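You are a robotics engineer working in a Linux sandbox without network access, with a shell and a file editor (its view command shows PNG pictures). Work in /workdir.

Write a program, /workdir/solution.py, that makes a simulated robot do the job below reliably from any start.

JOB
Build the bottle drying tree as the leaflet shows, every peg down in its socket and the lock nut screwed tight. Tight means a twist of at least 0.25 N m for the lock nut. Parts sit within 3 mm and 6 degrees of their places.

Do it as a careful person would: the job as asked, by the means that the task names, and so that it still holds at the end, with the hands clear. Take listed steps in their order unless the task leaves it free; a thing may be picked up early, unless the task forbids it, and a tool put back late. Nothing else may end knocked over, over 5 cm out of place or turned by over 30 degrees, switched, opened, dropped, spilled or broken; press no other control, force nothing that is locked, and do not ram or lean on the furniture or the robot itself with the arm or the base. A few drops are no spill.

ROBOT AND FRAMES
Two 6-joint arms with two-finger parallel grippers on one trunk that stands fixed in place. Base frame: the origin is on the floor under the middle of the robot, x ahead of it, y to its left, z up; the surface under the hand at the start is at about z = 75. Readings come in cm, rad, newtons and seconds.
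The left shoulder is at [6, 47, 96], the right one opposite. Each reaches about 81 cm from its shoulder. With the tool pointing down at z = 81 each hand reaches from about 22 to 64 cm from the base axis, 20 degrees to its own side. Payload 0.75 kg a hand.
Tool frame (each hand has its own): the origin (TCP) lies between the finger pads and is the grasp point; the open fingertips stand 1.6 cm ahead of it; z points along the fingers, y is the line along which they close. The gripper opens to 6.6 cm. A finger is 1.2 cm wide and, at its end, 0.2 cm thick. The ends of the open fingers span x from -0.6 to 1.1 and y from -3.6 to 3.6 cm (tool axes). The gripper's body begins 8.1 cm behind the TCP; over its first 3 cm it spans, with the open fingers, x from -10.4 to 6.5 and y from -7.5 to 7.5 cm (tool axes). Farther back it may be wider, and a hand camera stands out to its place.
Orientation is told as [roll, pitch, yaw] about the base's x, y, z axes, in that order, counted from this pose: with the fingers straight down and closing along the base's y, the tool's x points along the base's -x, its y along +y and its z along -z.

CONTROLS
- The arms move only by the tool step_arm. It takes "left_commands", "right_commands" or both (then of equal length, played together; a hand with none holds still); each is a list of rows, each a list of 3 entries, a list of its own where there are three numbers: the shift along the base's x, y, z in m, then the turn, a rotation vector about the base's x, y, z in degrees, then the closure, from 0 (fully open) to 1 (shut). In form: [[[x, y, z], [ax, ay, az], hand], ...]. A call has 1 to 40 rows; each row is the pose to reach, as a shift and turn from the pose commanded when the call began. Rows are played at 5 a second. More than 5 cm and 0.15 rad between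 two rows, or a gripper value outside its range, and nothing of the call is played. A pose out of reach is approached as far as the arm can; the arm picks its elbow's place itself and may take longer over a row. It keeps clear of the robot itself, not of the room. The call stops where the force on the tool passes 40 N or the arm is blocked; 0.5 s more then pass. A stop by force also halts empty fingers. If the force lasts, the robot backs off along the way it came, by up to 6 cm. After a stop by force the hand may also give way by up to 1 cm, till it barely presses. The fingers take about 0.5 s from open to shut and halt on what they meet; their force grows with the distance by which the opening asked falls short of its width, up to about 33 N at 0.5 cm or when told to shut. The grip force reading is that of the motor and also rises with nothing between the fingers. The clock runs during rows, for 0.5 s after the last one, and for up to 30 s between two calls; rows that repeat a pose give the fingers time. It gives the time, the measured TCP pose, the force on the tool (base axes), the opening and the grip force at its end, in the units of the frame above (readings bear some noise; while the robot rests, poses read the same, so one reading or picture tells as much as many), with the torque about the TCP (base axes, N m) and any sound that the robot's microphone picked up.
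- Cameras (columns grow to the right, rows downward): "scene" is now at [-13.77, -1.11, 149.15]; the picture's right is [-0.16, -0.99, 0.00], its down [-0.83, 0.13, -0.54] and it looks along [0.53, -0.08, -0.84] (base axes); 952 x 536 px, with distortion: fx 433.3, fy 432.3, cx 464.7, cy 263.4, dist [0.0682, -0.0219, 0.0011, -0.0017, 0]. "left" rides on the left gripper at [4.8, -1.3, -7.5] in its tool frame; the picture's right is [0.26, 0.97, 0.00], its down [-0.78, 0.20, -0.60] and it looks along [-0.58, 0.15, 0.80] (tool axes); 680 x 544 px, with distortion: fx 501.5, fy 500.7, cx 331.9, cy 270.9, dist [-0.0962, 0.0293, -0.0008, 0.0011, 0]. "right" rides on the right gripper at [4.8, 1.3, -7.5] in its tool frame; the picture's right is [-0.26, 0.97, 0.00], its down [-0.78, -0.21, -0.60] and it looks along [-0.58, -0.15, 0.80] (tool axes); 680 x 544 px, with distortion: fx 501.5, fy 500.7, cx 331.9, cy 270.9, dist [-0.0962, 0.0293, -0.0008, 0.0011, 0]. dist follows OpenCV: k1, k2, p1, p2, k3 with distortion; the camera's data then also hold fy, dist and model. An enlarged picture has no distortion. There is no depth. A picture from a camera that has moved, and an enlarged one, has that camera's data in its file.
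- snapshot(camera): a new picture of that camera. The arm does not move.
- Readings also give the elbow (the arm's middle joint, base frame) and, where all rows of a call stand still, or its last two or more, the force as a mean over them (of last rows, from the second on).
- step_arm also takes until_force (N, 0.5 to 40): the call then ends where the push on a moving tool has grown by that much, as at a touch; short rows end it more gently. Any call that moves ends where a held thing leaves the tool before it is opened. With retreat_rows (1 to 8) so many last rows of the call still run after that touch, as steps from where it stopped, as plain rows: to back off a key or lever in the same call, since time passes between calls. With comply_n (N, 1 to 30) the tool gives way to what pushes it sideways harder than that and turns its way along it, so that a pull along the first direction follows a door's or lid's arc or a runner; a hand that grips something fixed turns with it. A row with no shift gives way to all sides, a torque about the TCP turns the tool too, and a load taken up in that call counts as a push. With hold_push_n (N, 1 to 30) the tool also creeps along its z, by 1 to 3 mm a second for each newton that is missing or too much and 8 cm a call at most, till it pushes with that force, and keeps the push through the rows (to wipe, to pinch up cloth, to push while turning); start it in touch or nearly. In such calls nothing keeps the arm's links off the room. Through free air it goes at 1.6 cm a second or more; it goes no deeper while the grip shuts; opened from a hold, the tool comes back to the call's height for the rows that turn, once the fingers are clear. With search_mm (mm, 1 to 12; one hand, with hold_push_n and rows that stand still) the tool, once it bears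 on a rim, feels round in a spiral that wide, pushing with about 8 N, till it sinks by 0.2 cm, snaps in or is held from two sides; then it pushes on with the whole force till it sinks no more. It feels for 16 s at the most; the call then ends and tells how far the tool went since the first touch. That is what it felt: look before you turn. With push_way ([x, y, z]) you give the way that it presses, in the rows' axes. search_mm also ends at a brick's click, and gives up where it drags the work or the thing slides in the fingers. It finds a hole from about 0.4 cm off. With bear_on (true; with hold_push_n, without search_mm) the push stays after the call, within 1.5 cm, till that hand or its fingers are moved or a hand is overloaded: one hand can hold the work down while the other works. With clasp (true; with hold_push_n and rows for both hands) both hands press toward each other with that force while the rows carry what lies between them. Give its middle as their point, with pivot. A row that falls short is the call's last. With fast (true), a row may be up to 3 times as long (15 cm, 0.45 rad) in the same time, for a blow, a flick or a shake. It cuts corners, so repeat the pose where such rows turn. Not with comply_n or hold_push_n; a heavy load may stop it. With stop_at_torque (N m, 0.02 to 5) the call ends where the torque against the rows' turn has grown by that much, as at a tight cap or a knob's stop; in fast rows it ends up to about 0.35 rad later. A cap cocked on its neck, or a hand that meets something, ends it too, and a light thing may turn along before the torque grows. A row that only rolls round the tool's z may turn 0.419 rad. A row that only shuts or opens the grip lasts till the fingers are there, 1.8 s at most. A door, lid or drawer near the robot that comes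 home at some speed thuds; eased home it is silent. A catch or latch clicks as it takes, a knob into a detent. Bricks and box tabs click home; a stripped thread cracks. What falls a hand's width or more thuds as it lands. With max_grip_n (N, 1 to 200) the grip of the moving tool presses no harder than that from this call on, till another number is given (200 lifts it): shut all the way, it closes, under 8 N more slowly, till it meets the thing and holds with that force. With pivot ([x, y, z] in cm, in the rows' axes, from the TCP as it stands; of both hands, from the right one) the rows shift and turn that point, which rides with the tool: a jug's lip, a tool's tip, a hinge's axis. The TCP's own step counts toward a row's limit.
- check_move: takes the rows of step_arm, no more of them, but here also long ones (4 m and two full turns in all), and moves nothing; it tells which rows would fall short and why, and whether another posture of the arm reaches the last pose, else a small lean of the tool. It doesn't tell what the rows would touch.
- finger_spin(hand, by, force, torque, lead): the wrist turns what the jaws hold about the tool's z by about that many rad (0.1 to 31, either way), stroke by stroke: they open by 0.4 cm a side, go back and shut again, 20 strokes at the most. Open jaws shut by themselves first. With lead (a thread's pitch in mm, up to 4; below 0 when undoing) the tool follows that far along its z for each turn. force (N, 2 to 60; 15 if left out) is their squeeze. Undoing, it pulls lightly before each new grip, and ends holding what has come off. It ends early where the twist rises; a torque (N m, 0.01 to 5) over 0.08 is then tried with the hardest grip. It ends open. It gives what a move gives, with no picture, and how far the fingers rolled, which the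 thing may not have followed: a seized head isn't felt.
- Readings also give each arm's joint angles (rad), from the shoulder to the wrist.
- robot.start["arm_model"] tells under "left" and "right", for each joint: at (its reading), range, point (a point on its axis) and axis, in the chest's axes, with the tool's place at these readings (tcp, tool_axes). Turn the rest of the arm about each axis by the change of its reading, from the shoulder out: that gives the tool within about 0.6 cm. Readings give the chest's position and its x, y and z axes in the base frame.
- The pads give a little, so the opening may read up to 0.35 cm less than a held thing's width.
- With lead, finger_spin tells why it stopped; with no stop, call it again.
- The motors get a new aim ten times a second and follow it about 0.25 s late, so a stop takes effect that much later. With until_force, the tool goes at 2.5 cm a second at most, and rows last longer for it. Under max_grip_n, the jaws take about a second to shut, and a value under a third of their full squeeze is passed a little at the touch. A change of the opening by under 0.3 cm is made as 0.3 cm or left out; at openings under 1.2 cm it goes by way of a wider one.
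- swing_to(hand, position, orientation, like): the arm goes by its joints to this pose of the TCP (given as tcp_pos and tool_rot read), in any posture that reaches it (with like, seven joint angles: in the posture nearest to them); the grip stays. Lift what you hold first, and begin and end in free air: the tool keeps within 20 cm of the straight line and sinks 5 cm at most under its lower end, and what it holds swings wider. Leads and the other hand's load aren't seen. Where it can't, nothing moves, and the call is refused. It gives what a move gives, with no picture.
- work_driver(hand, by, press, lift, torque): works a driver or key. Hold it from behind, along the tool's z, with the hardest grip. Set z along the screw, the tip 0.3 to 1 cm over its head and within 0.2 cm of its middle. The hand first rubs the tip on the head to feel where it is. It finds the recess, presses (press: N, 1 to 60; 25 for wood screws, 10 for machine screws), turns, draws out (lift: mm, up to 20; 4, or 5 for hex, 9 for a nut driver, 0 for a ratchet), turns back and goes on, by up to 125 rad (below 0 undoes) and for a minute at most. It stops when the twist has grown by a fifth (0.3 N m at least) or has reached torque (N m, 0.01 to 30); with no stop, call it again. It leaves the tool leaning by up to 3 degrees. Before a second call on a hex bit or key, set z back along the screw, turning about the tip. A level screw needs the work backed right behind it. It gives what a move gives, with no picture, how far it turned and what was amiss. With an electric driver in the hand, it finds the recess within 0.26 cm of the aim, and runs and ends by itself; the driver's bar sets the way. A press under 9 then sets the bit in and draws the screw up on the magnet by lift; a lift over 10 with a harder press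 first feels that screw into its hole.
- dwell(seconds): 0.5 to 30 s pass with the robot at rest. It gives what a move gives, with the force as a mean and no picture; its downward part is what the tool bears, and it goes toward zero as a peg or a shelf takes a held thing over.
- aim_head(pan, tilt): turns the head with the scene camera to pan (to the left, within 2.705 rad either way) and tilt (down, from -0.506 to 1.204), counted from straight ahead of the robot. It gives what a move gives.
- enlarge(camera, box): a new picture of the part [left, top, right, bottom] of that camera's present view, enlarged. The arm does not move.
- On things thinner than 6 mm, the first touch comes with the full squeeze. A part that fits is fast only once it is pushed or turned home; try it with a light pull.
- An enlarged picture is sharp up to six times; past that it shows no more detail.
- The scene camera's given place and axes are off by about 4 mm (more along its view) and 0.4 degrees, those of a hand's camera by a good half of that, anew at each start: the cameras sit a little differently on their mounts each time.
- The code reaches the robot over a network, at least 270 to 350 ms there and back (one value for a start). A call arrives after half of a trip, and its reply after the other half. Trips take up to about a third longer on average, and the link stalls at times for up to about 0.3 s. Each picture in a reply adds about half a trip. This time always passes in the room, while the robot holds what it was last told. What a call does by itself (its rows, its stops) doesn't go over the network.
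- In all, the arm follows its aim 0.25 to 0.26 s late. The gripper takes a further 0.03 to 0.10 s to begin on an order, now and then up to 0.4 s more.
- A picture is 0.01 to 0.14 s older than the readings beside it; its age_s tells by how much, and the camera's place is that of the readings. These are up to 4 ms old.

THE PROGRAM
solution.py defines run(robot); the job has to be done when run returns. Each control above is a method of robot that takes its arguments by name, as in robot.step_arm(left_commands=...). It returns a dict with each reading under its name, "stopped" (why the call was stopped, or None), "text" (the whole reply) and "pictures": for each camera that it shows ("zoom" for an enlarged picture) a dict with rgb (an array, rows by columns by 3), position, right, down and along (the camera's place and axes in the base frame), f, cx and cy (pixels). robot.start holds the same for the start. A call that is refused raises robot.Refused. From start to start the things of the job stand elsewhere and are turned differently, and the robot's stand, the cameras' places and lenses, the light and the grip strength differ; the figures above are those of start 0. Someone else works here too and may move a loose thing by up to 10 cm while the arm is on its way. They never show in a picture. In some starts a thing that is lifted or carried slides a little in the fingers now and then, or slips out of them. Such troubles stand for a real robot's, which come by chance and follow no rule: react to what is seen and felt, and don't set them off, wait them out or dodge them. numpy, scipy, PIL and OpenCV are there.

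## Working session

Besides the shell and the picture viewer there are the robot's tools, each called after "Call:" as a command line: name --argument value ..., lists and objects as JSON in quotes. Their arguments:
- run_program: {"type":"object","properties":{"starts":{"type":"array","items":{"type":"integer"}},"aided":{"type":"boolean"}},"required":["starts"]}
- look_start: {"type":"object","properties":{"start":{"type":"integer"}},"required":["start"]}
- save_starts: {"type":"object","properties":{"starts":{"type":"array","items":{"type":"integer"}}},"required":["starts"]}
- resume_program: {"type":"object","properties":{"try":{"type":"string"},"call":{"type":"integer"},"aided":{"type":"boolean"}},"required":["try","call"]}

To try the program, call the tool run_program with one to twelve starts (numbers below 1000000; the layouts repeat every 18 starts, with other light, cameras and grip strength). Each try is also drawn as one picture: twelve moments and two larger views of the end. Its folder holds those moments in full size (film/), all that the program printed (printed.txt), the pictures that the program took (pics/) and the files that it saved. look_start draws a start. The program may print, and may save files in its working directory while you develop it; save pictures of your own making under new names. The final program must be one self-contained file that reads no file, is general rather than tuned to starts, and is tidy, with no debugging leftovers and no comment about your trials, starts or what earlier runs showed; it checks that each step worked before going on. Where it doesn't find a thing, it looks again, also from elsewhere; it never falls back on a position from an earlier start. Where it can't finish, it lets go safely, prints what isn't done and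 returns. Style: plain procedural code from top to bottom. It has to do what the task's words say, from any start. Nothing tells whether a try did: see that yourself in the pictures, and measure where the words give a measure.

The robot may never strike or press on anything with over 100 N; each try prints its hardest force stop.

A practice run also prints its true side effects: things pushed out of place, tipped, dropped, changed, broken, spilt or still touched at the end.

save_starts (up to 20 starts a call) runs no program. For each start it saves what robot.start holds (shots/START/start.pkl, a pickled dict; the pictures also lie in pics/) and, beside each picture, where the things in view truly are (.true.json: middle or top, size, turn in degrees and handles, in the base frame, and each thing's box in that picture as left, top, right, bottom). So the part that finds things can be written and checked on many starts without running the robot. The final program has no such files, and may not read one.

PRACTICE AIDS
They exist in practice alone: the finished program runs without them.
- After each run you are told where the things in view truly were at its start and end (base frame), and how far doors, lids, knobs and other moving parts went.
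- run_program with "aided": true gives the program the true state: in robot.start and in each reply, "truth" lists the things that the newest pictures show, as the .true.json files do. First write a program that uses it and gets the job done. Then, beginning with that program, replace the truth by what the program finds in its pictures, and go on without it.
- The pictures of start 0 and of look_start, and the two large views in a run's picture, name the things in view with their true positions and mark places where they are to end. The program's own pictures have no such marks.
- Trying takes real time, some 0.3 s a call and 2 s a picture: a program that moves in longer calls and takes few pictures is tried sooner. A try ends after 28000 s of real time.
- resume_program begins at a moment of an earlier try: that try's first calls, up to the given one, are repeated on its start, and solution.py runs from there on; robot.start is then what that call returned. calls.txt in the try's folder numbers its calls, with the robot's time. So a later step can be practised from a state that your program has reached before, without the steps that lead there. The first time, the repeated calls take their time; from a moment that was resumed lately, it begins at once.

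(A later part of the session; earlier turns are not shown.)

View /workdir/runs/028_start49/film.png

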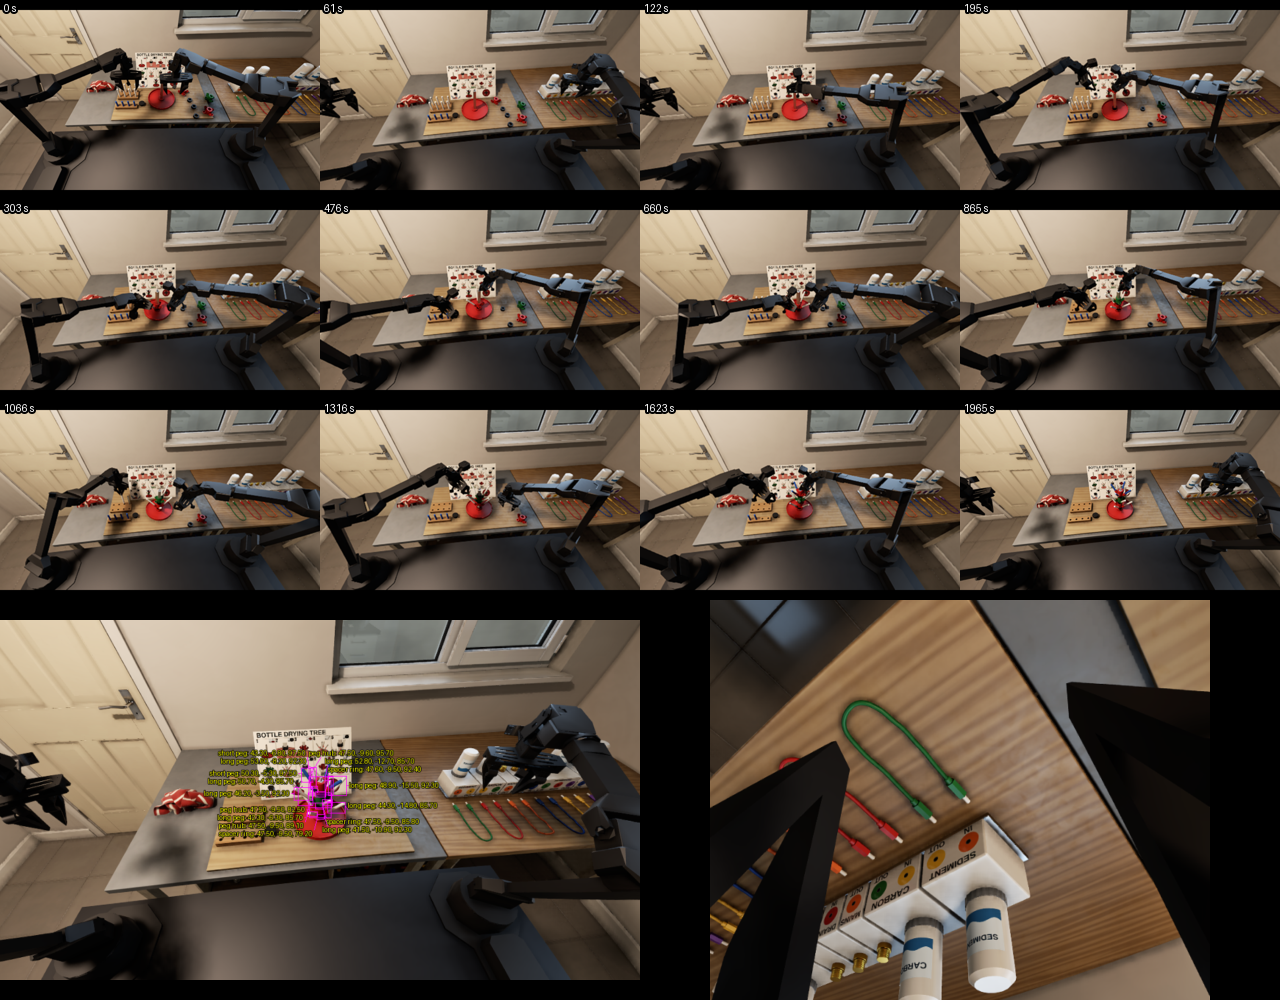

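```bash
cd /workdir && cat src/00_head.py src/30_motion.py src/35_planning.py
```

```text
"""Builds the bottle drying tree. Lengths are in cm, angles in rad, poses are 4 x 4 matrices."""
import functools
import itertools

import cv2
import numpy as np
from scipy.linalg import block_diag
from scipy.spatial import ConvexHull
from scipy.spatial.distance import cdist
from scipy.spatial.transform import Rotation

DEG = np.pi / 180
X, Y, Z = np.eye(3)


# ---------------------------------------------------------------- geometry

def unit(v):
    return np.asarray(v, float) / np.linalg.norm(v, axis=-1, keepdims=True)


def norm(v):
    return float(np.linalg.norm(v))


def rot(vector):
    return cv2.Rodrigues(np.asarray(vector, float))[0]


def rotvec(matrix):
    return Rotation.from_matrix(matrix[:3, :3]).as_rotvec()


def frame(position=(0, 0, 0), axes=np.eye(3)):
    pose = np.eye(4)
    pose[:3, :3], pose[:3, 3] = axes, position
    return pose


def spin(vector):
    return frame(axes=rot(vector))


def inv(pose):
    return frame(-pose[:3, 3] @ pose[:3, :3], pose[:3, :3].T)


def place(pose, points):
    return np.asarray(points, float) @ pose[:3, :3].T + pose[:3, 3]


def nudge(pose, twist):
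    """The pose shifted by twist[:3] and turned about its own origin by twist[3:], in base axes."""
    return frame(pose[:3, 3] + twist[:3], rot(twist[3:]) @ pose[:3, :3])


def twist_to(start, goal):
    return np.r_[goal[:3, 3] - start[:3, 3], rotvec(goal[:3, :3] @ start[:3, :3].T)]


def angle(a, b):
    return float(np.arccos(np.clip(unit(a) @ unit(b), -1, 1)))


def wrap(value, period=2 * np.pi):
    return (value + period / 2) % period - period / 2


def heading(vector):
    return float(np.arctan2(vector[1], vector[0]))


def turn_onto(a, b):
    """The least rotation that takes direction a to direction b."""
    axis = np.cross(a, b)
    return rot(axis / max(norm(axis), 1e-9) * angle(a, b))



# ---------------------------------------------------------------- moving the arms
# Joint angles are the true ones unless they are called "read" or "aim".

WOBBLE = np.diag(np.array([0.001, 0.0015, 0.0015, 0.002, 0.002, 0.002]) ** 2)
OPENING = 6.6


class Trouble(Exception):
    """A step has not worked."""


def check(condition, trouble):
    if not condition:
        raise Trouble(trouble)


def read_pose(reply, hand):
    return frame(reply[hand + "_tcp_pos"], Rotation.from_euler("xyz", reply[hand + "_tool_rot"]).as_matrix() @ TOOL_DOWN)


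def take_in(job, reply):
    for hand, arm in job["arms"].items():
        read = backward(hand, read_pose(reply, hand))
        if np.abs(read - arm["read"]).max() > 0.05:
            clear_slot(job, arm["wobble"], WOBBLE)
        else:
            job["cov"][arm["wobble"], arm["wobble"]] += np.diag(np.minimum(np.abs(read - arm["read"]), 0.0005) ** 2)
        arm.update(read=read, width=reply[hand + "_grip_width"])
    job["reply"] = reply
    return reply


def new_job(robot):
    job = {"robot": robot, "mean": np.zeros(0), "cov": np.zeros((0, 0)), "all": [], "things": [], "arms": {}, "cameras": {},
           "tight": False}
    for hand in SIDE:
        arm = job["arms"][hand] = {
            "hand": hand, "read": np.zeros(6), "aim": None, "ways": np.ones(6), "lag": np.zeros((2, 6)), "closure": 0.0,
            "aim_known": False, "calibrated": False,
            "offset": new_slot(job, np.diag((np.array([1, 1, 1, 3, 3, 3]) * DEG) ** 2)), "wobble": new_slot(job, WOBBLE)}
        mount = inv(read_pose(robot.start, hand)) @ told_pose(robot.start["pictures"][hand])
        job["cameras"][hand] = new_item(job, arm, mount, doubt(0.15, 0.25))
    job["cameras"]["scene"] = new_item(job, None, np.eye(4), doubt([0.35, 0.35, 0.6], 0.4))
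    take_in(job, robot.start)
    new_things(job)
    return job


def look(job, name, around=None, radius=0.0):
    """A view of that camera; given a point, an enlarged one that reaches by the radius round it."""
    camera = job["cameras"][name]
    if around is None:
        return make_view(job, camera, job["robot"].snapshot(camera=name)["pictures"][name])
    whole = job["overview"]
    follow(job, [whole])
    pixel, depth = project(whole, around)
    size = np.array(whole["rgb"].shape[1::-1])
    half = size / 2 * np.clip(2 * radius * whole["focal"][1] / depth[0] / size[1], 1 / 6, 1)
    middle = np.clip(pixel[0], half, size - half)
    box = [int(value) for value in (*(middle - half), *(middle + half))]
    return make_view(job, camera, job["robot"].enlarge(camera=name, box=box)["pictures"]["zoom"])


def aim_head(job, pan, tilt):
    take_in(job, job["robot"].aim_head(pan=pan, tilt=tilt))
    picture, camera = job["robot"].snapshot(camera="scene")["pictures"]["scene"], job["cameras"]["scene"]
    camera["anchor"] = told_pose(picture)
    job["overview"] = make_view(job, camera, picture)


def aim_for(job, arm, joints, ways):
    learnt = np.where(ways > 0, arm["lag"][0], arm["lag"][1])
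    return joints - joint_error(job, arm) + friction_lag(arm["hand"], joints, ways) + learnt


def swing(job, arm, joints):
    """Goes through free air by the robot's own planning, after which the arm's aim is known."""
    arm["ways"] = np.where(joints > joints_of(job, arm), 1.0, -1.0)
    aim = aim_for(job, arm, joints, arm["ways"])
    pose = forward(arm["hand"], aim)
    take_in(job, job["robot"].swing_to(
        hand=arm["hand"], position=pose[:3, 3].tolist(), like=np.insert(aim, 2, 0).tolist(),
        orientation=Rotation.from_matrix(pose[:3, :3] @ TOOL_DOWN).as_euler("xyz").tolist()))
    arm.update(aim=aim, aim_known=True)


def rows_between(hand, start, end):
    """Joint angles up to the end, in steps that a row can take."""
    step = twist_to(forward(hand, start), forward(hand, end))
    count = int(max(norm(step[:3]) / 4.4, norm(step[3:]) / 0.135)) + 1
    stops = np.linspace(start, end, count + 1)
    return [end] if count == 1 else [row for a, b in zip(stops, stops[1:]) for row in rows_between(hand, a, b)]


def play(job, arm, aims, **options):
    """Plays joint aims as rows, with more rows between those that lie too far apart."""
    hand = arm["hand"]
    rows = [row for start, end in zip([arm["aim"], *aims], aims) for row in rows_between(hand, start, end)]
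    for batch in np.array_split(rows, (len(rows) - 1) // 40 + 1):
        twists = [twist_to(forward(hand, arm["aim"]), forward(hand, aim)) for aim in batch]
        commands = [[(twist[:3] / 100).tolist(), (twist[3:] / DEG).tolist(), arm["closure"]] for twist in twists]
        reply = take_in(job, job["robot"].step_arm(**{hand + "_commands": commands}, **options))
        arm["aim"] = batch[-1]
        if reply["stopped"]:
            for each in job["arms"].values():
                each.update(aim=each["read"].copy(), aim_known=False)
            raise Trouble(f"the {hand} arm was stopped: {reply['stopped']}")


def glide(job, arm, path, free=True, **options):
    """Follows joint angles, one set a row, leading each joint by its friction. In free air it learns that lead."""
    aims, last, moving = [], joints_of(job, arm), np.zeros(6, bool)
    for joints in path:
        going = np.abs(joints - last) > 0.0012
        arm["ways"] = np.where(going, np.sign(joints - last), arm["ways"])
        last, moving = np.where(going, joints, last), moving | going
        aims.append(np.where(moving, aim_for(job, arm, joints, arm["ways"]), arm["aim"]))
    play(job, arm, aims + aims[-1:], **options)
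    if free and arm["aim_known"]:
        miss = np.clip(path[-1] - joints_of(job, arm), -0.01, 0.01) * moving
        arm["lag"] += 0.7 * miss * [arm["ways"] > 0, arm["ways"] < 0]


def line(job, arm, goal, pace=0.6, start=None):
    """The joint angles along a straight way to a pose, pace cm a row."""
    start = pose_of(job, arm) if start is None else start
    twist = twist_to(start, goal)
    count = int(max(norm(twist[:3]), 25 * norm(twist[3:])) / pace) + 1
    return [backward(arm["hand"], nudge(start, twist * (i + 1) / count)) for i in range(count)]


def go(job, arm, goal, pace=0.6, **options):
    glide(job, arm, line(job, arm, goal, pace), **options)


def bear(job, arm, poses, forces, point, **options):
    """Follows tool poses, one a row, while a point of the tool exerts a force (N, along the base's axes)."""
    path = [backward(arm["hand"], pose) for pose in poses]
    forces = np.broadcast_to(forces, (len(path), 3))
    glide(job, arm, [joints + give(arm["hand"], joints, force, point) for joints, force in zip(path, forces)], False, **options)


def settle(job, arm, goal, within=0.1, point=(0, 0, 0), tries=6):
    """Corrects the arm till a point of the tool is that near to where the goal has it; gives the miss."""
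    for attempt in range(tries + 1):
        pose = pose_of(job, arm)
        miss = max(norm(place(pose, point) - place(goal, point)), 8 * norm(twist_to(pose, goal)[3:]))
        if miss < within or attempt == tries:
            return miss
        glide(job, arm, line(job, arm, goal, 1.0))


def set_grip(job, arm, width, **options):
    arm["closure"] = float(np.clip(1 - width / OPENING, 0, 1))
    play(job, arm, [arm["aim"]] * 2, **options)


# ---------------------------------------------------------------- planning

PAD = np.array([0, 0, 0.7])
ARM_RADIUS = 4.0


def other_arm(job, arm):
    return job["arms"]["left" if arm["hand"] == "right" else "right"]


def arm_points(hand, joints):
    """The middles of the balls of ARM_RADIUS that cover a hand and its forearm."""
    pose, _, points = links(hand, joints)
    knobs = [(0, y, -8.5) for y in (-5, 0, 5)] + [(-9, 0, -11.5), (3.5, 0, -8), (0, 0, -3), (-1, 0, -14)]
    return np.vstack([place(pose, knobs), np.linspace(points[2], points[3], 7)])


def gap_between(job, arm, joints):
    """The gap between the two arms, with this one at these joint angles."""
    other = other_arm(job, arm)
    return cdist(arm_points(arm["hand"], joints), arm_points(other["hand"], joints_of(job, other))).min() - 2 * ARM_RADIUS


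def surroundings(job, arm, but=()):
    """What this arm has to keep off, and what it carries (in its tool frame), as balls."""
    balls, load, tool = [], [np.zeros((0, 4))], inv(pose_of(job, arm))
    other, left_out = other_arm(job, arm), set(map(id, but))
    for thing in job["things"]:
        if rides_on(thing, arm):
            load.append(moved(thing["shape"], tool @ pose_of(job, thing))["balls"][::3])
        elif id(thing) not in left_out:
            balls.append(moved(thing["shape"], pose_of(job, thing))["balls"])
    if id(other) not in left_out:
        points = arm_points(other["hand"], joints_of(job, other))
        balls.append(np.c_[points, np.full(len(points), ARM_RADIUS)])
    return {"hand": arm["hand"], "balls": np.vstack(balls), "load": np.vstack(load), "board": pose_of(job, job["board"])}


def floor_under(room, points):
    """The height of what lies under points: the board, the table, unknown things far out, or the robot's stand."""
    local = np.abs(place(inv(room["board"]), points))
    out = np.maximum(local[:, 0] - SIZE["board_x"], local[:, 1] - SIZE["board_y"])
    floor = room["board"][2, 3] - SIZE["board_h"] * (out > 0.4) + np.clip(1.3 * (local[:, 1] - SIZE["board_y"] - 14), 0, 24)
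    return np.where(points[:, 0] < 17, np.maximum(floor, 90), floor)


@functools.cache
def gripper_body(hand, width):
    blocks = gripper_blocks(hand, width)
    return np.vstack(blocks), np.array([hull(block) for block in blocks])


def clearance(room, pose, width, loaded=False):
    """The least gap between the gripper at this pose, and perhaps its load, and the surroundings."""
    corners, solids = gripper_body(room["hand"], round(width, 1))
    corners, balls = place(pose, corners), room["balls"]
    gaps = [np.min(corners[:, 2] - floor_under(room, corners)), 6.0]
    local = place(inv(pose), balls[:, :3])
    near = np.all(np.abs(local - [-3, 0, -5]) < [14, 13, 21], axis=1)
    if near.any():
        reach = (solids[..., :3] @ local[near].T + solids[..., 3:]).max(1)
        gaps.append(np.min(reach - balls[near, 3]))
    if loaded and len(room["load"]):
        load = place(pose, room["load"][:, :3])
        gaps.append(np.min(load[:, 2] - room["load"][:, 3] - floor_under(room, load)))
        if near.any():
            gaps.append(np.min(cdist(load, balls[near, :3]) - balls[near, 3] - room["load"][:, 3:]))
    return float(min(gaps))


def ease(hand, pose):
    """How far, in rad, the arm at this pose is from the nearest of its limits."""
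    joints, wrist = backward(hand, pose), to_wrist(hand, pose)
    short = min(UPPER + FORE - norm(wrist), norm(wrist[:2]) - 14, 0)
    return float(min(np.min(joints - LOWEST), np.min(HIGHEST - joints))) + short / 10


def merit(room, pose, width, needed=0.25, easy_reach=55.5):
    """Rates a pose by its reach and clearance: 0 where both are ample, below -10 where it can't be taken.

    The more the arm is stretched, the more of its joints' friction is read as a force on the tool."""
    reach = ease(room["hand"], pose)
    if reach < 0:
        return -20 + 10 * reach
    gap = clearance(room, pose, width) - needed
    strain = 0.15 * max(0, norm(to_wrist(room["hand"], pose)) - easy_reach) ** 2
    return -20 + gap if gap < 0 else -2 * np.exp(-reach / 0.12) - 2 * np.exp(-gap / 0.4) - strain


def arc(start, goal, first, last, count):
    """Joint angles from start to goal, easing in and out, with the shoulder drawn up on the way."""
    t = np.linspace(0, 1, count + 1)[1:, None]
    lift = 3 * t * (1 - t) * ((1 - t) * first + t * last)
    return start + (3 - 2 * t) * t * t * (goal - start) - lift * np.eye(6)[1]


def way_out(room, pose, width):
    """Joint angles along the shortest straight way from a tight place into the open."""
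    least, back = clearance(room, pose, width, True), -pose[:3, 2]
    home = unit((shoulder(room["hand"]) - pose[:3, 3]) * [1, 1, 0])
    ways = [(min(least, 3), [pose])]
    for way in (back, Z, home, back + Z, back + home, Z + home):
        poses, gap = [pose], least
        while gap < 3 and len(poses) < 10:
            poses = poses + [frame(1.3 * unit(way)) @ poses[-1]]
            gap = clearance(room, poses[-1], width, True)
            if gap < least - 0.15 or ease(room["hand"], poses[-1]) < -0.05:
                break
            ways.append((min(gap, 3) - 0.03 * len(poses), poses))
    return [backward(room["hand"], step) for step in max(ways, key=lambda way: way[0])[1]]


def route(room, begin, goal, width):
    """Joint angles along the lowest arc that is clear, leaving and entering tight places straight; None if there is none."""
    hand = room["hand"]
    leave, enter = (way_out(room, pose, width) for pose in (begin, goal))
    start, end = leave[-1], enter[-1]
    wanted = min(2.5, *(clearance(room, forward(hand, joints), width, True) - 0.1 for joints in (start, end)))
    best, chosen = min(wanted, 0.6), None
    for lifts in sorted(itertools.product((0, 0.12, 0.3, 0.55, 0.9), repeat=2), key=sum):
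        poses = [forward(hand, joints) for joints in (start, *arc(start, end, *lifts, 10))]
        steps = [twist_to(a, b) for a, b in zip(poses, poses[1:])]
        count = int(10 * max(max(norm(step[:3]) / 3.6, norm(step[3:]) / 0.12) for step in steps)) + 3
        path = arc(start, end, *lifts, 2 * count)
        gap = min(clearance(room, forward(hand, joints), width, True) for joints in path)
        if gap >= best and path[:, 1].min() > LOWEST[1]:
            best, chosen = gap, [*leave[1:], *path[1::2], *enter[::-1]]
            if gap >= wanted:
                break
    return chosen


def rest_pose(hand):
    return frame([28, -56 * SIDE[hand], 108], tool_axes(-0.4 * SIDE[hand], 0))


def travel(job, arm, goal, may_ask=True):
    """Takes the tool to a pose by a clear way; if need be, the other arm makes room first."""
    check(ease(arm["hand"], goal) > -0.1, f"a pose is out of the {arm['hand']} arm's reach")
    other, room = other_arm(job, arm), surroundings(job, arm)
    begin, path = pose_of(job, arm), None
    for stops in ([], [frame(18 * Z) @ begin], [rest_pose(arm["hand"])], [frame(10 * Z) @ begin, frame(10 * Z) @ goal]):
        if path is None and all(ease(arm["hand"], stop) > 0 for stop in stops):
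            legs = [route(room, a, b, arm["width"]) for a, b in zip([begin, *stops], [*stops, goal])]
            path = sum(legs, []) if all(legs) else None
    if may_ask and (path is None or min(gap_between(job, arm, joints) for joints in path) < 1.5):
        travel(job, other, rest_pose(other["hand"]), False)
        return travel(job, arm, goal, False)
    check(path is not None, f"there is no clear way for the {arm['hand']} arm")
    glide(job, arm, path)
```

```bash
cd /workdir && cat src/40_steps.py src/50_handling.py
```

```text
# ---------------------------------------------------------------- looking

def observe(job, names, needed=(), around=None, radius=7.0, enough=0.58):
    """Takes a picture with each camera and fits all parts to them; the scene camera enlarges round a point.

    Tells whether the pictures agree with the belief, and show the needed things."""
    views = [look(job, name, around if name == "scene" else None, radius) for name in names]
    parts = [thing for thing in job["things"] if is_part(thing)]
    apart = {id(part) for part in parts if "hand" in part["parent"]} | {id(part) for part in needed if not part["placed"]}
    apart.discard(id(job["base"]))
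    groups = [[part for part in parts if id(part) not in apart], *[[part] for part in parts if id(part) in apart]]
    result = None
    for wanted in (0.74, 0.68, enough):
        result = fit(job, views, groups, result and result["mean"])
        if agreement(parts) > max(wanted, enough) and result["surprise"] < 80 and all(one["match"] > 0.5 for one in needed):
            adopt(job, result)
            return True
    return False


def gaze(job, arm, point, azimuth, tilt, distance):
    """The tool pose that puts a point into the open part of the hand camera's view."""
    axes = tool_axes(azimuth, tilt)
    lens = job["cameras"][arm["hand"]]["anchor"][:3, 3]
    return frame(point - axes @ (lens + distance * unit([-0.5, -0.1 * SIDE[arm["hand"]], 0.86])), axes)


def is_at(job, arm, pose):
    return norm(twist_to(pose_of(job, arm), pose)) < 2


def watch(job, arm, point, distance=26, slant=30):
    """Sets a hand where its camera has the point in view, at about that tilt of the tool in degrees."""
    room, toward, goals = surroundings(job, arm), heading(point - shoulder(arm["hand"])), []
    for tilt, turn, extra in itertools.product(range(-10, 46, 10), (-25, 0, 25), (0, 6)):
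        pose = gaze(job, arm, point, toward + turn * DEG, tilt * DEG, distance + extra)
        rating = merit(room, pose, OPENING, 2.5) - abs(turn) / 100 - abs(tilt - slant) / 100 - extra / 10
        goals.append((rating + 0.4 * is_at(job, arm, pose), len(goals), pose))
    rating, _, pose = max(goals)
    if rating > -10 and not is_at(job, arm, pose):
        travel(job, arm, pose, False)
    if arm["closure"] and held_by(job, arm) is None:
        set_grip(job, arm, OPENING)


def held_by(job, arm):
    return next((thing for thing in job["things"] if thing["parent"] is arm), None)


def rest(job):
    """Takes both hands aside; there an arm that has been stopped gets a known aim again."""
    for hand, arm in job["arms"].items():
        if not is_at(job, arm, rest_pose(hand)):
            travel(job, arm, rest_pose(hand))
        if not arm["aim_known"]:
            swing(job, arm, backward(hand, rest_pose(hand)))


def hunt(job, with_hands=True):
    """Looks for all lost things: over the whole board, then closer, then with the hands' cameras."""
    board = pose_of(job, job["board"])
    find_lost(job, [look(job, "scene", place(board, [-7, y, z]), 23) for y, z in ((-27, 3), (0, 6), (25, 3))], 0.6)
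    if missing(job):
        find_lost(job, [look(job, "scene", place(board, [x, y, 2]), 13) for x in (-19, 0) for y in (-34, -12, 12, 34)], 0.55)
    for y, x in itertools.product((-26, -8, 8, 26), (-17, 0)):
        if missing(job) and with_hands:
            arm = job["arms"]["left" if y > 0 else "right"]
            rest(job)
            watch(job, arm, place(board, [x, y, 0]), 34, -10)
            find_lost(job, [look(job, arm["hand"])], 0.55)


def survey(job):
    """Clears the view and finds the board with the things on it."""
    for hand, arm in job["arms"].items():
        swing(job, arm, backward(hand, rest_pose(hand)))
    for pan, tilt in ((-0.1, 0.8), (0.1, 0.7), (-0.3, 0.7), (0, 0.95)):
        aim_head(job, pan, tilt)
        find_at_patches(job, [job["overview"]], [job["base"]], 0.4)
        if not job["base"]["lost"]:
            find_board(job)
            hunt(job, False)
            break
    check(not job["base"]["lost"], "the base is not found")


def calibrate(job, arm):
    """Learns the arm's joint errors from three views of the base in different postures."""
    point = pose_of(job, job["base"])[:3, 3] + 9 * Z
    toward, views = heading(point - shoulder(arm["hand"])), 0
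    for turn, tilt in ((0, 15), (-28, 25), (28, 25), (0, 35), (-14, 10), (14, 10)):
        goal = gaze(job, arm, point, toward + turn * DEG, tilt * DEG, 36)
        if views < 3 and merit(surroundings(job, arm), goal, OPENING, 3) > -10:
            travel(job, arm, goal)
            loosen(job, job["base"], doubt(0, [0, 0, 3]))
            views += observe(job, [arm["hand"]], [job["base"]], enough=0.66)
    travel(job, arm, rest_pose(arm["hand"]))
    check(views >= 2, f"the {arm['hand']} camera does not find the base")
    arm["calibrated"] = True


# ---------------------------------------------------------------- taking and letting go

WIDTH = {"ring": 3.7, "red": 4.0, "green": 4.0, "long": 1.2, "short": 1.2, "nut": 4.5, "base": 0.95}
FULL_GRIP = 200


def grip_at(height, azimuth, tilt):
    """The tool's pose in a part's frame, with the pads on the part's axis."""
    return frame(height * Z, tool_axes(azimuth, tilt)) @ frame(-PAD)


def grip_of(job, arm, part):
    return inv(pose_of(job, part)) @ pose_of(job, arm)


def origin_in_tool(job, arm, part):
    return inv(grip_of(job, arm, part))[:3, 3]


def grips(arm, part):
    return abs(arm["width"] + 0.15 - WIDTH[part["kind"]]) < 0.45


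def height_over(job, part, mouth):
    return place(inv(mouth), pose_of(job, part)[:3, 3])[2]


def jostle(job, thing, shift=0.2, turn=2.0):
    """Allows for the thing, or what it rides on, having been shifted and turned a little on the board."""
    while thing["parent"] is not job["board"]:
        thing = thing["parent"]
    loosen(job, thing, doubt([shift, shift, 0.01], [0.05, 0.05, turn]))


def is_single(job, thing):
    """Whether the thing is a part that stands by itself: a ring, a hub or the nut."""
    return is_part(thing) and thing["parent"] is job["board"] and thing is not job["base"]


def seek(job, arm, thing):
    """Gives up the belief in a thing's place; a single part is looked for with the hand's camera."""
    single = is_single(job, thing)
    if single:
        watch(job, arm, pose_of(job, thing)[:3, 3], 28, 0)
    mislay(job, thing)
    if single:
        find_at_patches(job, [look(job, arm["hand"])], [thing], 0.6)


def approach(job, arm, thing, grip, opening, cameras):
    """Looks at the thing from close by and brings the open fingers round it."""
    set_grip(job, arm, opening)
    travel(job, arm, pose_of(job, thing) @ grip @ frame(-5.5 * Z))
    jostle(job, thing)
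    seen = observe(job, cameras, [thing])
    if not seen:
        jostle(job, thing, 0.5, 4)
        loosen(job, thing, doubt(0.4, 5) * is_single(job, thing))
        seen = observe(job, cameras, [thing])
    if not seen:
        seek(job, arm, thing)
        raise Trouble(f"the {NAME[thing['kind']]} is not where it was")
    for back, within in ((2.5, 0.2), (0, 0.12)):
        goal = pose_of(job, thing) @ grip @ frame(-back * Z)
        go(job, arm, goal)
        settle(job, arm, goal, within, PAD, 3)


def shut_on(job, arm, part):
    """Shuts the fingers, which centre the part between them; it then rides on the hand."""
    set_grip(job, arm, 0)
    check(grips(arm, part), f"the fingers have missed the {NAME[part['kind']]}")
    pads, tool = grip_of(job, arm, part) @ frame(PAD), pose_of(job, arm)
    axis, point = pads[2, :3], place(inv(pads), pads[2, 3] * Z)
    centring = frame(point * [1, 0, 1], turn_onto(axis, axis * [1, 0, 1])) @ frame(-point)
    attach(job, part, arm, tool @ frame(PAD) @ centring @ inv(pads), doubt([0.15, 0.04, 0.15], [1.5, 3, 1.5], pads))
    loosen(job, part, doubt(0, [0, 0, 4]))


def pick(job, arm, part, grip, opening):
    approach(job, arm, part, grip, opening, [arm["hand"]])
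    part["haunts"] = [haunt(job, part["parent"], pose_of(job, part))]
    shut_on(job, arm, part)
    part["taken at"] = pose_of(job, arm)
    go(job, arm, frame(3.5 * Z) @ part["taken at"], free=False)
    check(grips(arm, part), f"the {NAME[part['kind']]} has slipped out of the fingers")


def put_back(job, arm):
    """Sets a held part down where it was taken."""
    part = held_by(job, arm)
    travel(job, arm, frame(3.5 * Z) @ part["taken at"])
    go(job, arm, frame(0.1 * Z) @ part["taken at"], 0.3, free=False)
    set_grip(job, arm, min(WIDTH[part["kind"]] + 2, OPENING))
    set_lost(job, part, True)
    go(job, arm, pose_of(job, arm) @ frame(-5 * Z))


def look_at_held(job, arm, part, cameras=("left", "right")):
    """Finds how the part sits in the fingers, in which it may have slid."""
    check(grips(arm, part), f"the {NAME[part['kind']]} has slipped out of the fingers")
    for slack in (1, 5):
        loosen(job, part, slack ** 2 * doubt([0.1, 0.02, 0.1], [0.5, 2, 0.5], grip_of(job, arm, part) @ frame(PAD)))
        if observe(job, cameras, [part], pose_of(job, part)[:3, 3]):
            return
    raise Trouble(f"the {NAME[part['kind']]} is not seen at its place")


def hover(job, arm, part, pose):
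    goal = pose @ grip_of(job, arm, part)
    go(job, arm, goal, 0.4)
    settle(job, arm, goal, 0.1, origin_in_tool(job, arm, part), 3)


def press(job, arm, part, poses, forces):
    """Leads the held part through poses, pressing it down with these forces."""
    grip = grip_of(job, arm, part)
    bear(job, arm, [pose @ grip for pose in poses], -np.outer(forces, Z), origin_in_tool(job, arm, part))


# ---------------------------------------------------------------- rings and hubs

GRIP_HEIGHT = {"ring": 1.4, "red": 3.7, "green": 3.7}
THICKNESS = {"ring": SIZE["ring_h"], "red": SIZE["hub_h"], "green": SIZE["hub_h"]}


def stack_top(job):
    return SIZE["collar_h"] + sum(THICKNESS.get(thing["kind"], 0) for thing in job["all"] if thing["placed"])


def on_post(job, height, yaw=0.0):
    return pose_of(job, job["base"]) @ frame(height * Z, rot(Z * yaw))


def way_down(job, room, kind, grip):
    """The best of a part's four turns on the post: a rating, the turn, and how low the hand can guide the part."""
    ways, toward = [], heading(on_post(job, 0)[:3, 3] - shoulder(room["hand"]))
    for yaw in np.arange(4) * 90 * DEG:
        low, rating = SIZE["stud_h"] + 1.2, 0.0
        for height in np.linspace(low, stack_top(job) + 0.15, 14):
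            tool = on_post(job, height, yaw) @ grip
            reach = ease(room["hand"], tool)
            if reach < 0.02 or clearance(room, tool, WIDTH[kind] + 1.2) < 0.45:
                break
            low, rating = height, min(rating, -2 * np.exp(-reach / 0.12))
        fall, askew = low - stack_top(job), abs(wrap(heading(tool[:3, 2]) - toward))
        ways.append((rating - 0.2 * fall - 0.5 * max(0, fall - 4) - askew - 20 * (low > SIZE["post_h"] - 2), yaw, low))
    return max(ways)


def crowding(job, room, part, tools):
    """By how much the open hand comes nearer than a cm to the other single parts, which tip easily."""
    others = [thing for thing in job["things"] if is_single(job, thing) and thing is not part]
    balls = join(make_shape(), *[moved(thing["shape"], pose_of(job, thing)) for thing in others])["balls"]
    return max(0, 0.25 - min(clearance(dict(room, balls=balls + [0, 0, 0, 0.85]), tool, OPENING) for tool in tools))


def plan_sleeve(job, arm, kind):
    """Chooses a part of the kind and the grip on it."""
    room, plans = surroundings(job, arm), []
    azimuths = np.arange(45 if kind == "red" else 0, 360, 10 if kind == "ring" else 90)
    for azimuth, tilt in itertools.product(azimuths * DEG, np.arange(25, 61, 5) * DEG):
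        grip, down = grip_at(GRIP_HEIGHT[kind], azimuth, tilt), None
        for part in job["things"]:
            if part["kind"] == kind and not part["placed"]:
                tools = [pose_of(job, part) @ grip @ frame(-back * Z) for back in (0, 2.5, 5.5)]
                rating = min(merit(room, tool, OPENING) for tool in tools)
                if rating > -10:
                    down = down or way_down(job, room, kind, grip)
                    rating += down[0] - abs(tilt - 0.7) - 5 * crowding(job, room, part, tools)
                    plans.append((rating, len(plans), part, grip))
    check(plans and max(plans)[0] > -20, f"no {NAME[kind]} is found within reach")
    return max(plans)[2:]


def show_ring(job, arm, ring):
    """Holds the ring so that the head's camera looks through its square hole, to learn its turn in the fingers."""
    room, grip, eye, goals = surroundings(job, arm), grip_of(job, arm, ring), job["overview"]["pose"][:3, 3], []
    hole = place(inv(grip), square(SIZE["hole"], SIZE["ring_h"]))
    for x, y, yaw, aside in itertools.product((30, 36), (-26, -18), np.arange(0, 360, 15) * DEG, (0.35, 0.45, 0.55)):
        point = np.array([x, y, BOARD_TOP + 19])
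        tool = frame(point, turn_onto(Z, unit(eye - point) * (1 - aside) + Z * aside) @ rot(Z * yaw)) @ grip
        if not hidden(hole, place(inv(tool), eye), gripper_body(arm["hand"], WIDTH["ring"])[1][2:]).any():
            wrist = backward(arm["hand"], tool)[3:]
            goals.append((merit(room, tool, WIDTH["ring"], 3) - 0.3 * (abs(wrist[0]) + abs(wrist[2])) - aside, len(goals), tool))
    if goals and max(goals)[0] > -10:
        travel(job, arm, max(goals)[2])
        look_at_held(job, arm, ring, ["right", "scene"])


def slip_on(job, arm, part, yaw):
    """Presses the part over the post's bevel, in a light grip in which it can shift to fit; tells whether it is on."""
    crown = on_post(job, SIZE["post_h"], yaw)
    hover(job, arm, part, frame(0.7 * Z) @ crown)
    press(job, arm, part, [frame(height * Z) @ crown for height in (0.3, 0.1, 0)], (0, 0, 2))
    set_grip(job, arm, 0, max_grip_n=7)
    press(job, arm, part, [crown] * 8, range(3, 11))
    set_grip(job, arm, 0, max_grip_n=FULL_GRIP)
    height = height_over(job, part, crown)
    if height < -0.4:
        press(job, arm, part, [frame((height - depth) * Z) @ crown for depth in (0, 0.3, 0.6, 0.9)], [5] * 4)
    return height_over(job, part, crown) < min(height - 0.5, -0.9)


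def put_sleeve(job, kind):
    arm, base = job["arms"]["right"], job["base"]
    watch(job, other_arm(job, arm), on_post(job, SIZE["stud_h"])[:3, 3])
    if held_by(job, arm) is None:
        pick(job, arm, *plan_sleeve(job, arm, kind), OPENING)
    part = held_by(job, arm)
    if kind == "ring":
        show_ring(job, arm, part)
    rating, yaw, low = way_down(job, surroundings(job, arm), kind, grip_of(job, arm, part))
    part["haunts"].append(haunt(job, base, on_post(job, stack_top(job), yaw), True))
    for _ in range(2 if rating > -20 else 0):
        travel(job, arm, on_post(job, SIZE["stud_h"] + 1.2, yaw) @ grip_of(job, arm, part))
        watch(job, other_arm(job, arm), on_post(job, SIZE["stud_h"])[:3, 3])
        jostle(job, base, 0.1, 1)
        look_at_held(job, arm, part)
        if slip_on(job, arm, part, yaw):
            return lower_sleeve(job, arm, part, yaw, low)
        go(job, arm, on_post(job, SIZE["stud_h"] + 1.2, yaw) @ grip_of(job, arm, part), free=False)
    put_back(job, arm)
    raise Trouble(f"the {NAME[kind]} does not go over the post")


def lower_sleeve(job, arm, part, yaw, low):
    """Guides the part down the post as far as the hand can go, lets go and looks whether it is on the stack."""
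    try:
        if low < height_over(job, part, on_post(job, 0)):
            go(job, arm, on_post(job, low, yaw) @ grip_of(job, arm, part), free=False)
    finally:
        set_grip(job, arm, WIDTH[part["kind"]] + 1.2)
        part["haunts"].append(haunt(job, job["base"], on_post(job, height_over(job, part, on_post(job, 0)), yaw)))
        attach(job, part, job["base"], on_post(job, stack_top(job), yaw), doubt([0.03, 0.03, 0.1], [0.3, 0.3, 1.5]))
        go(job, arm, pose_of(job, arm) @ frame(-6 * Z))
        watch(job, arm, pose_of(job, part)[:3, 3])
        jostle(job, part, 0.3, 3)
        part["placed"] = observe(job, ["right", "left", "scene"], [part], pose_of(job, part)[:3, 3], 12)
        set_lost(job, part, not part["placed"])
    check(part["placed"], f"the {NAME[part['kind']]} is not down on the stack")
```

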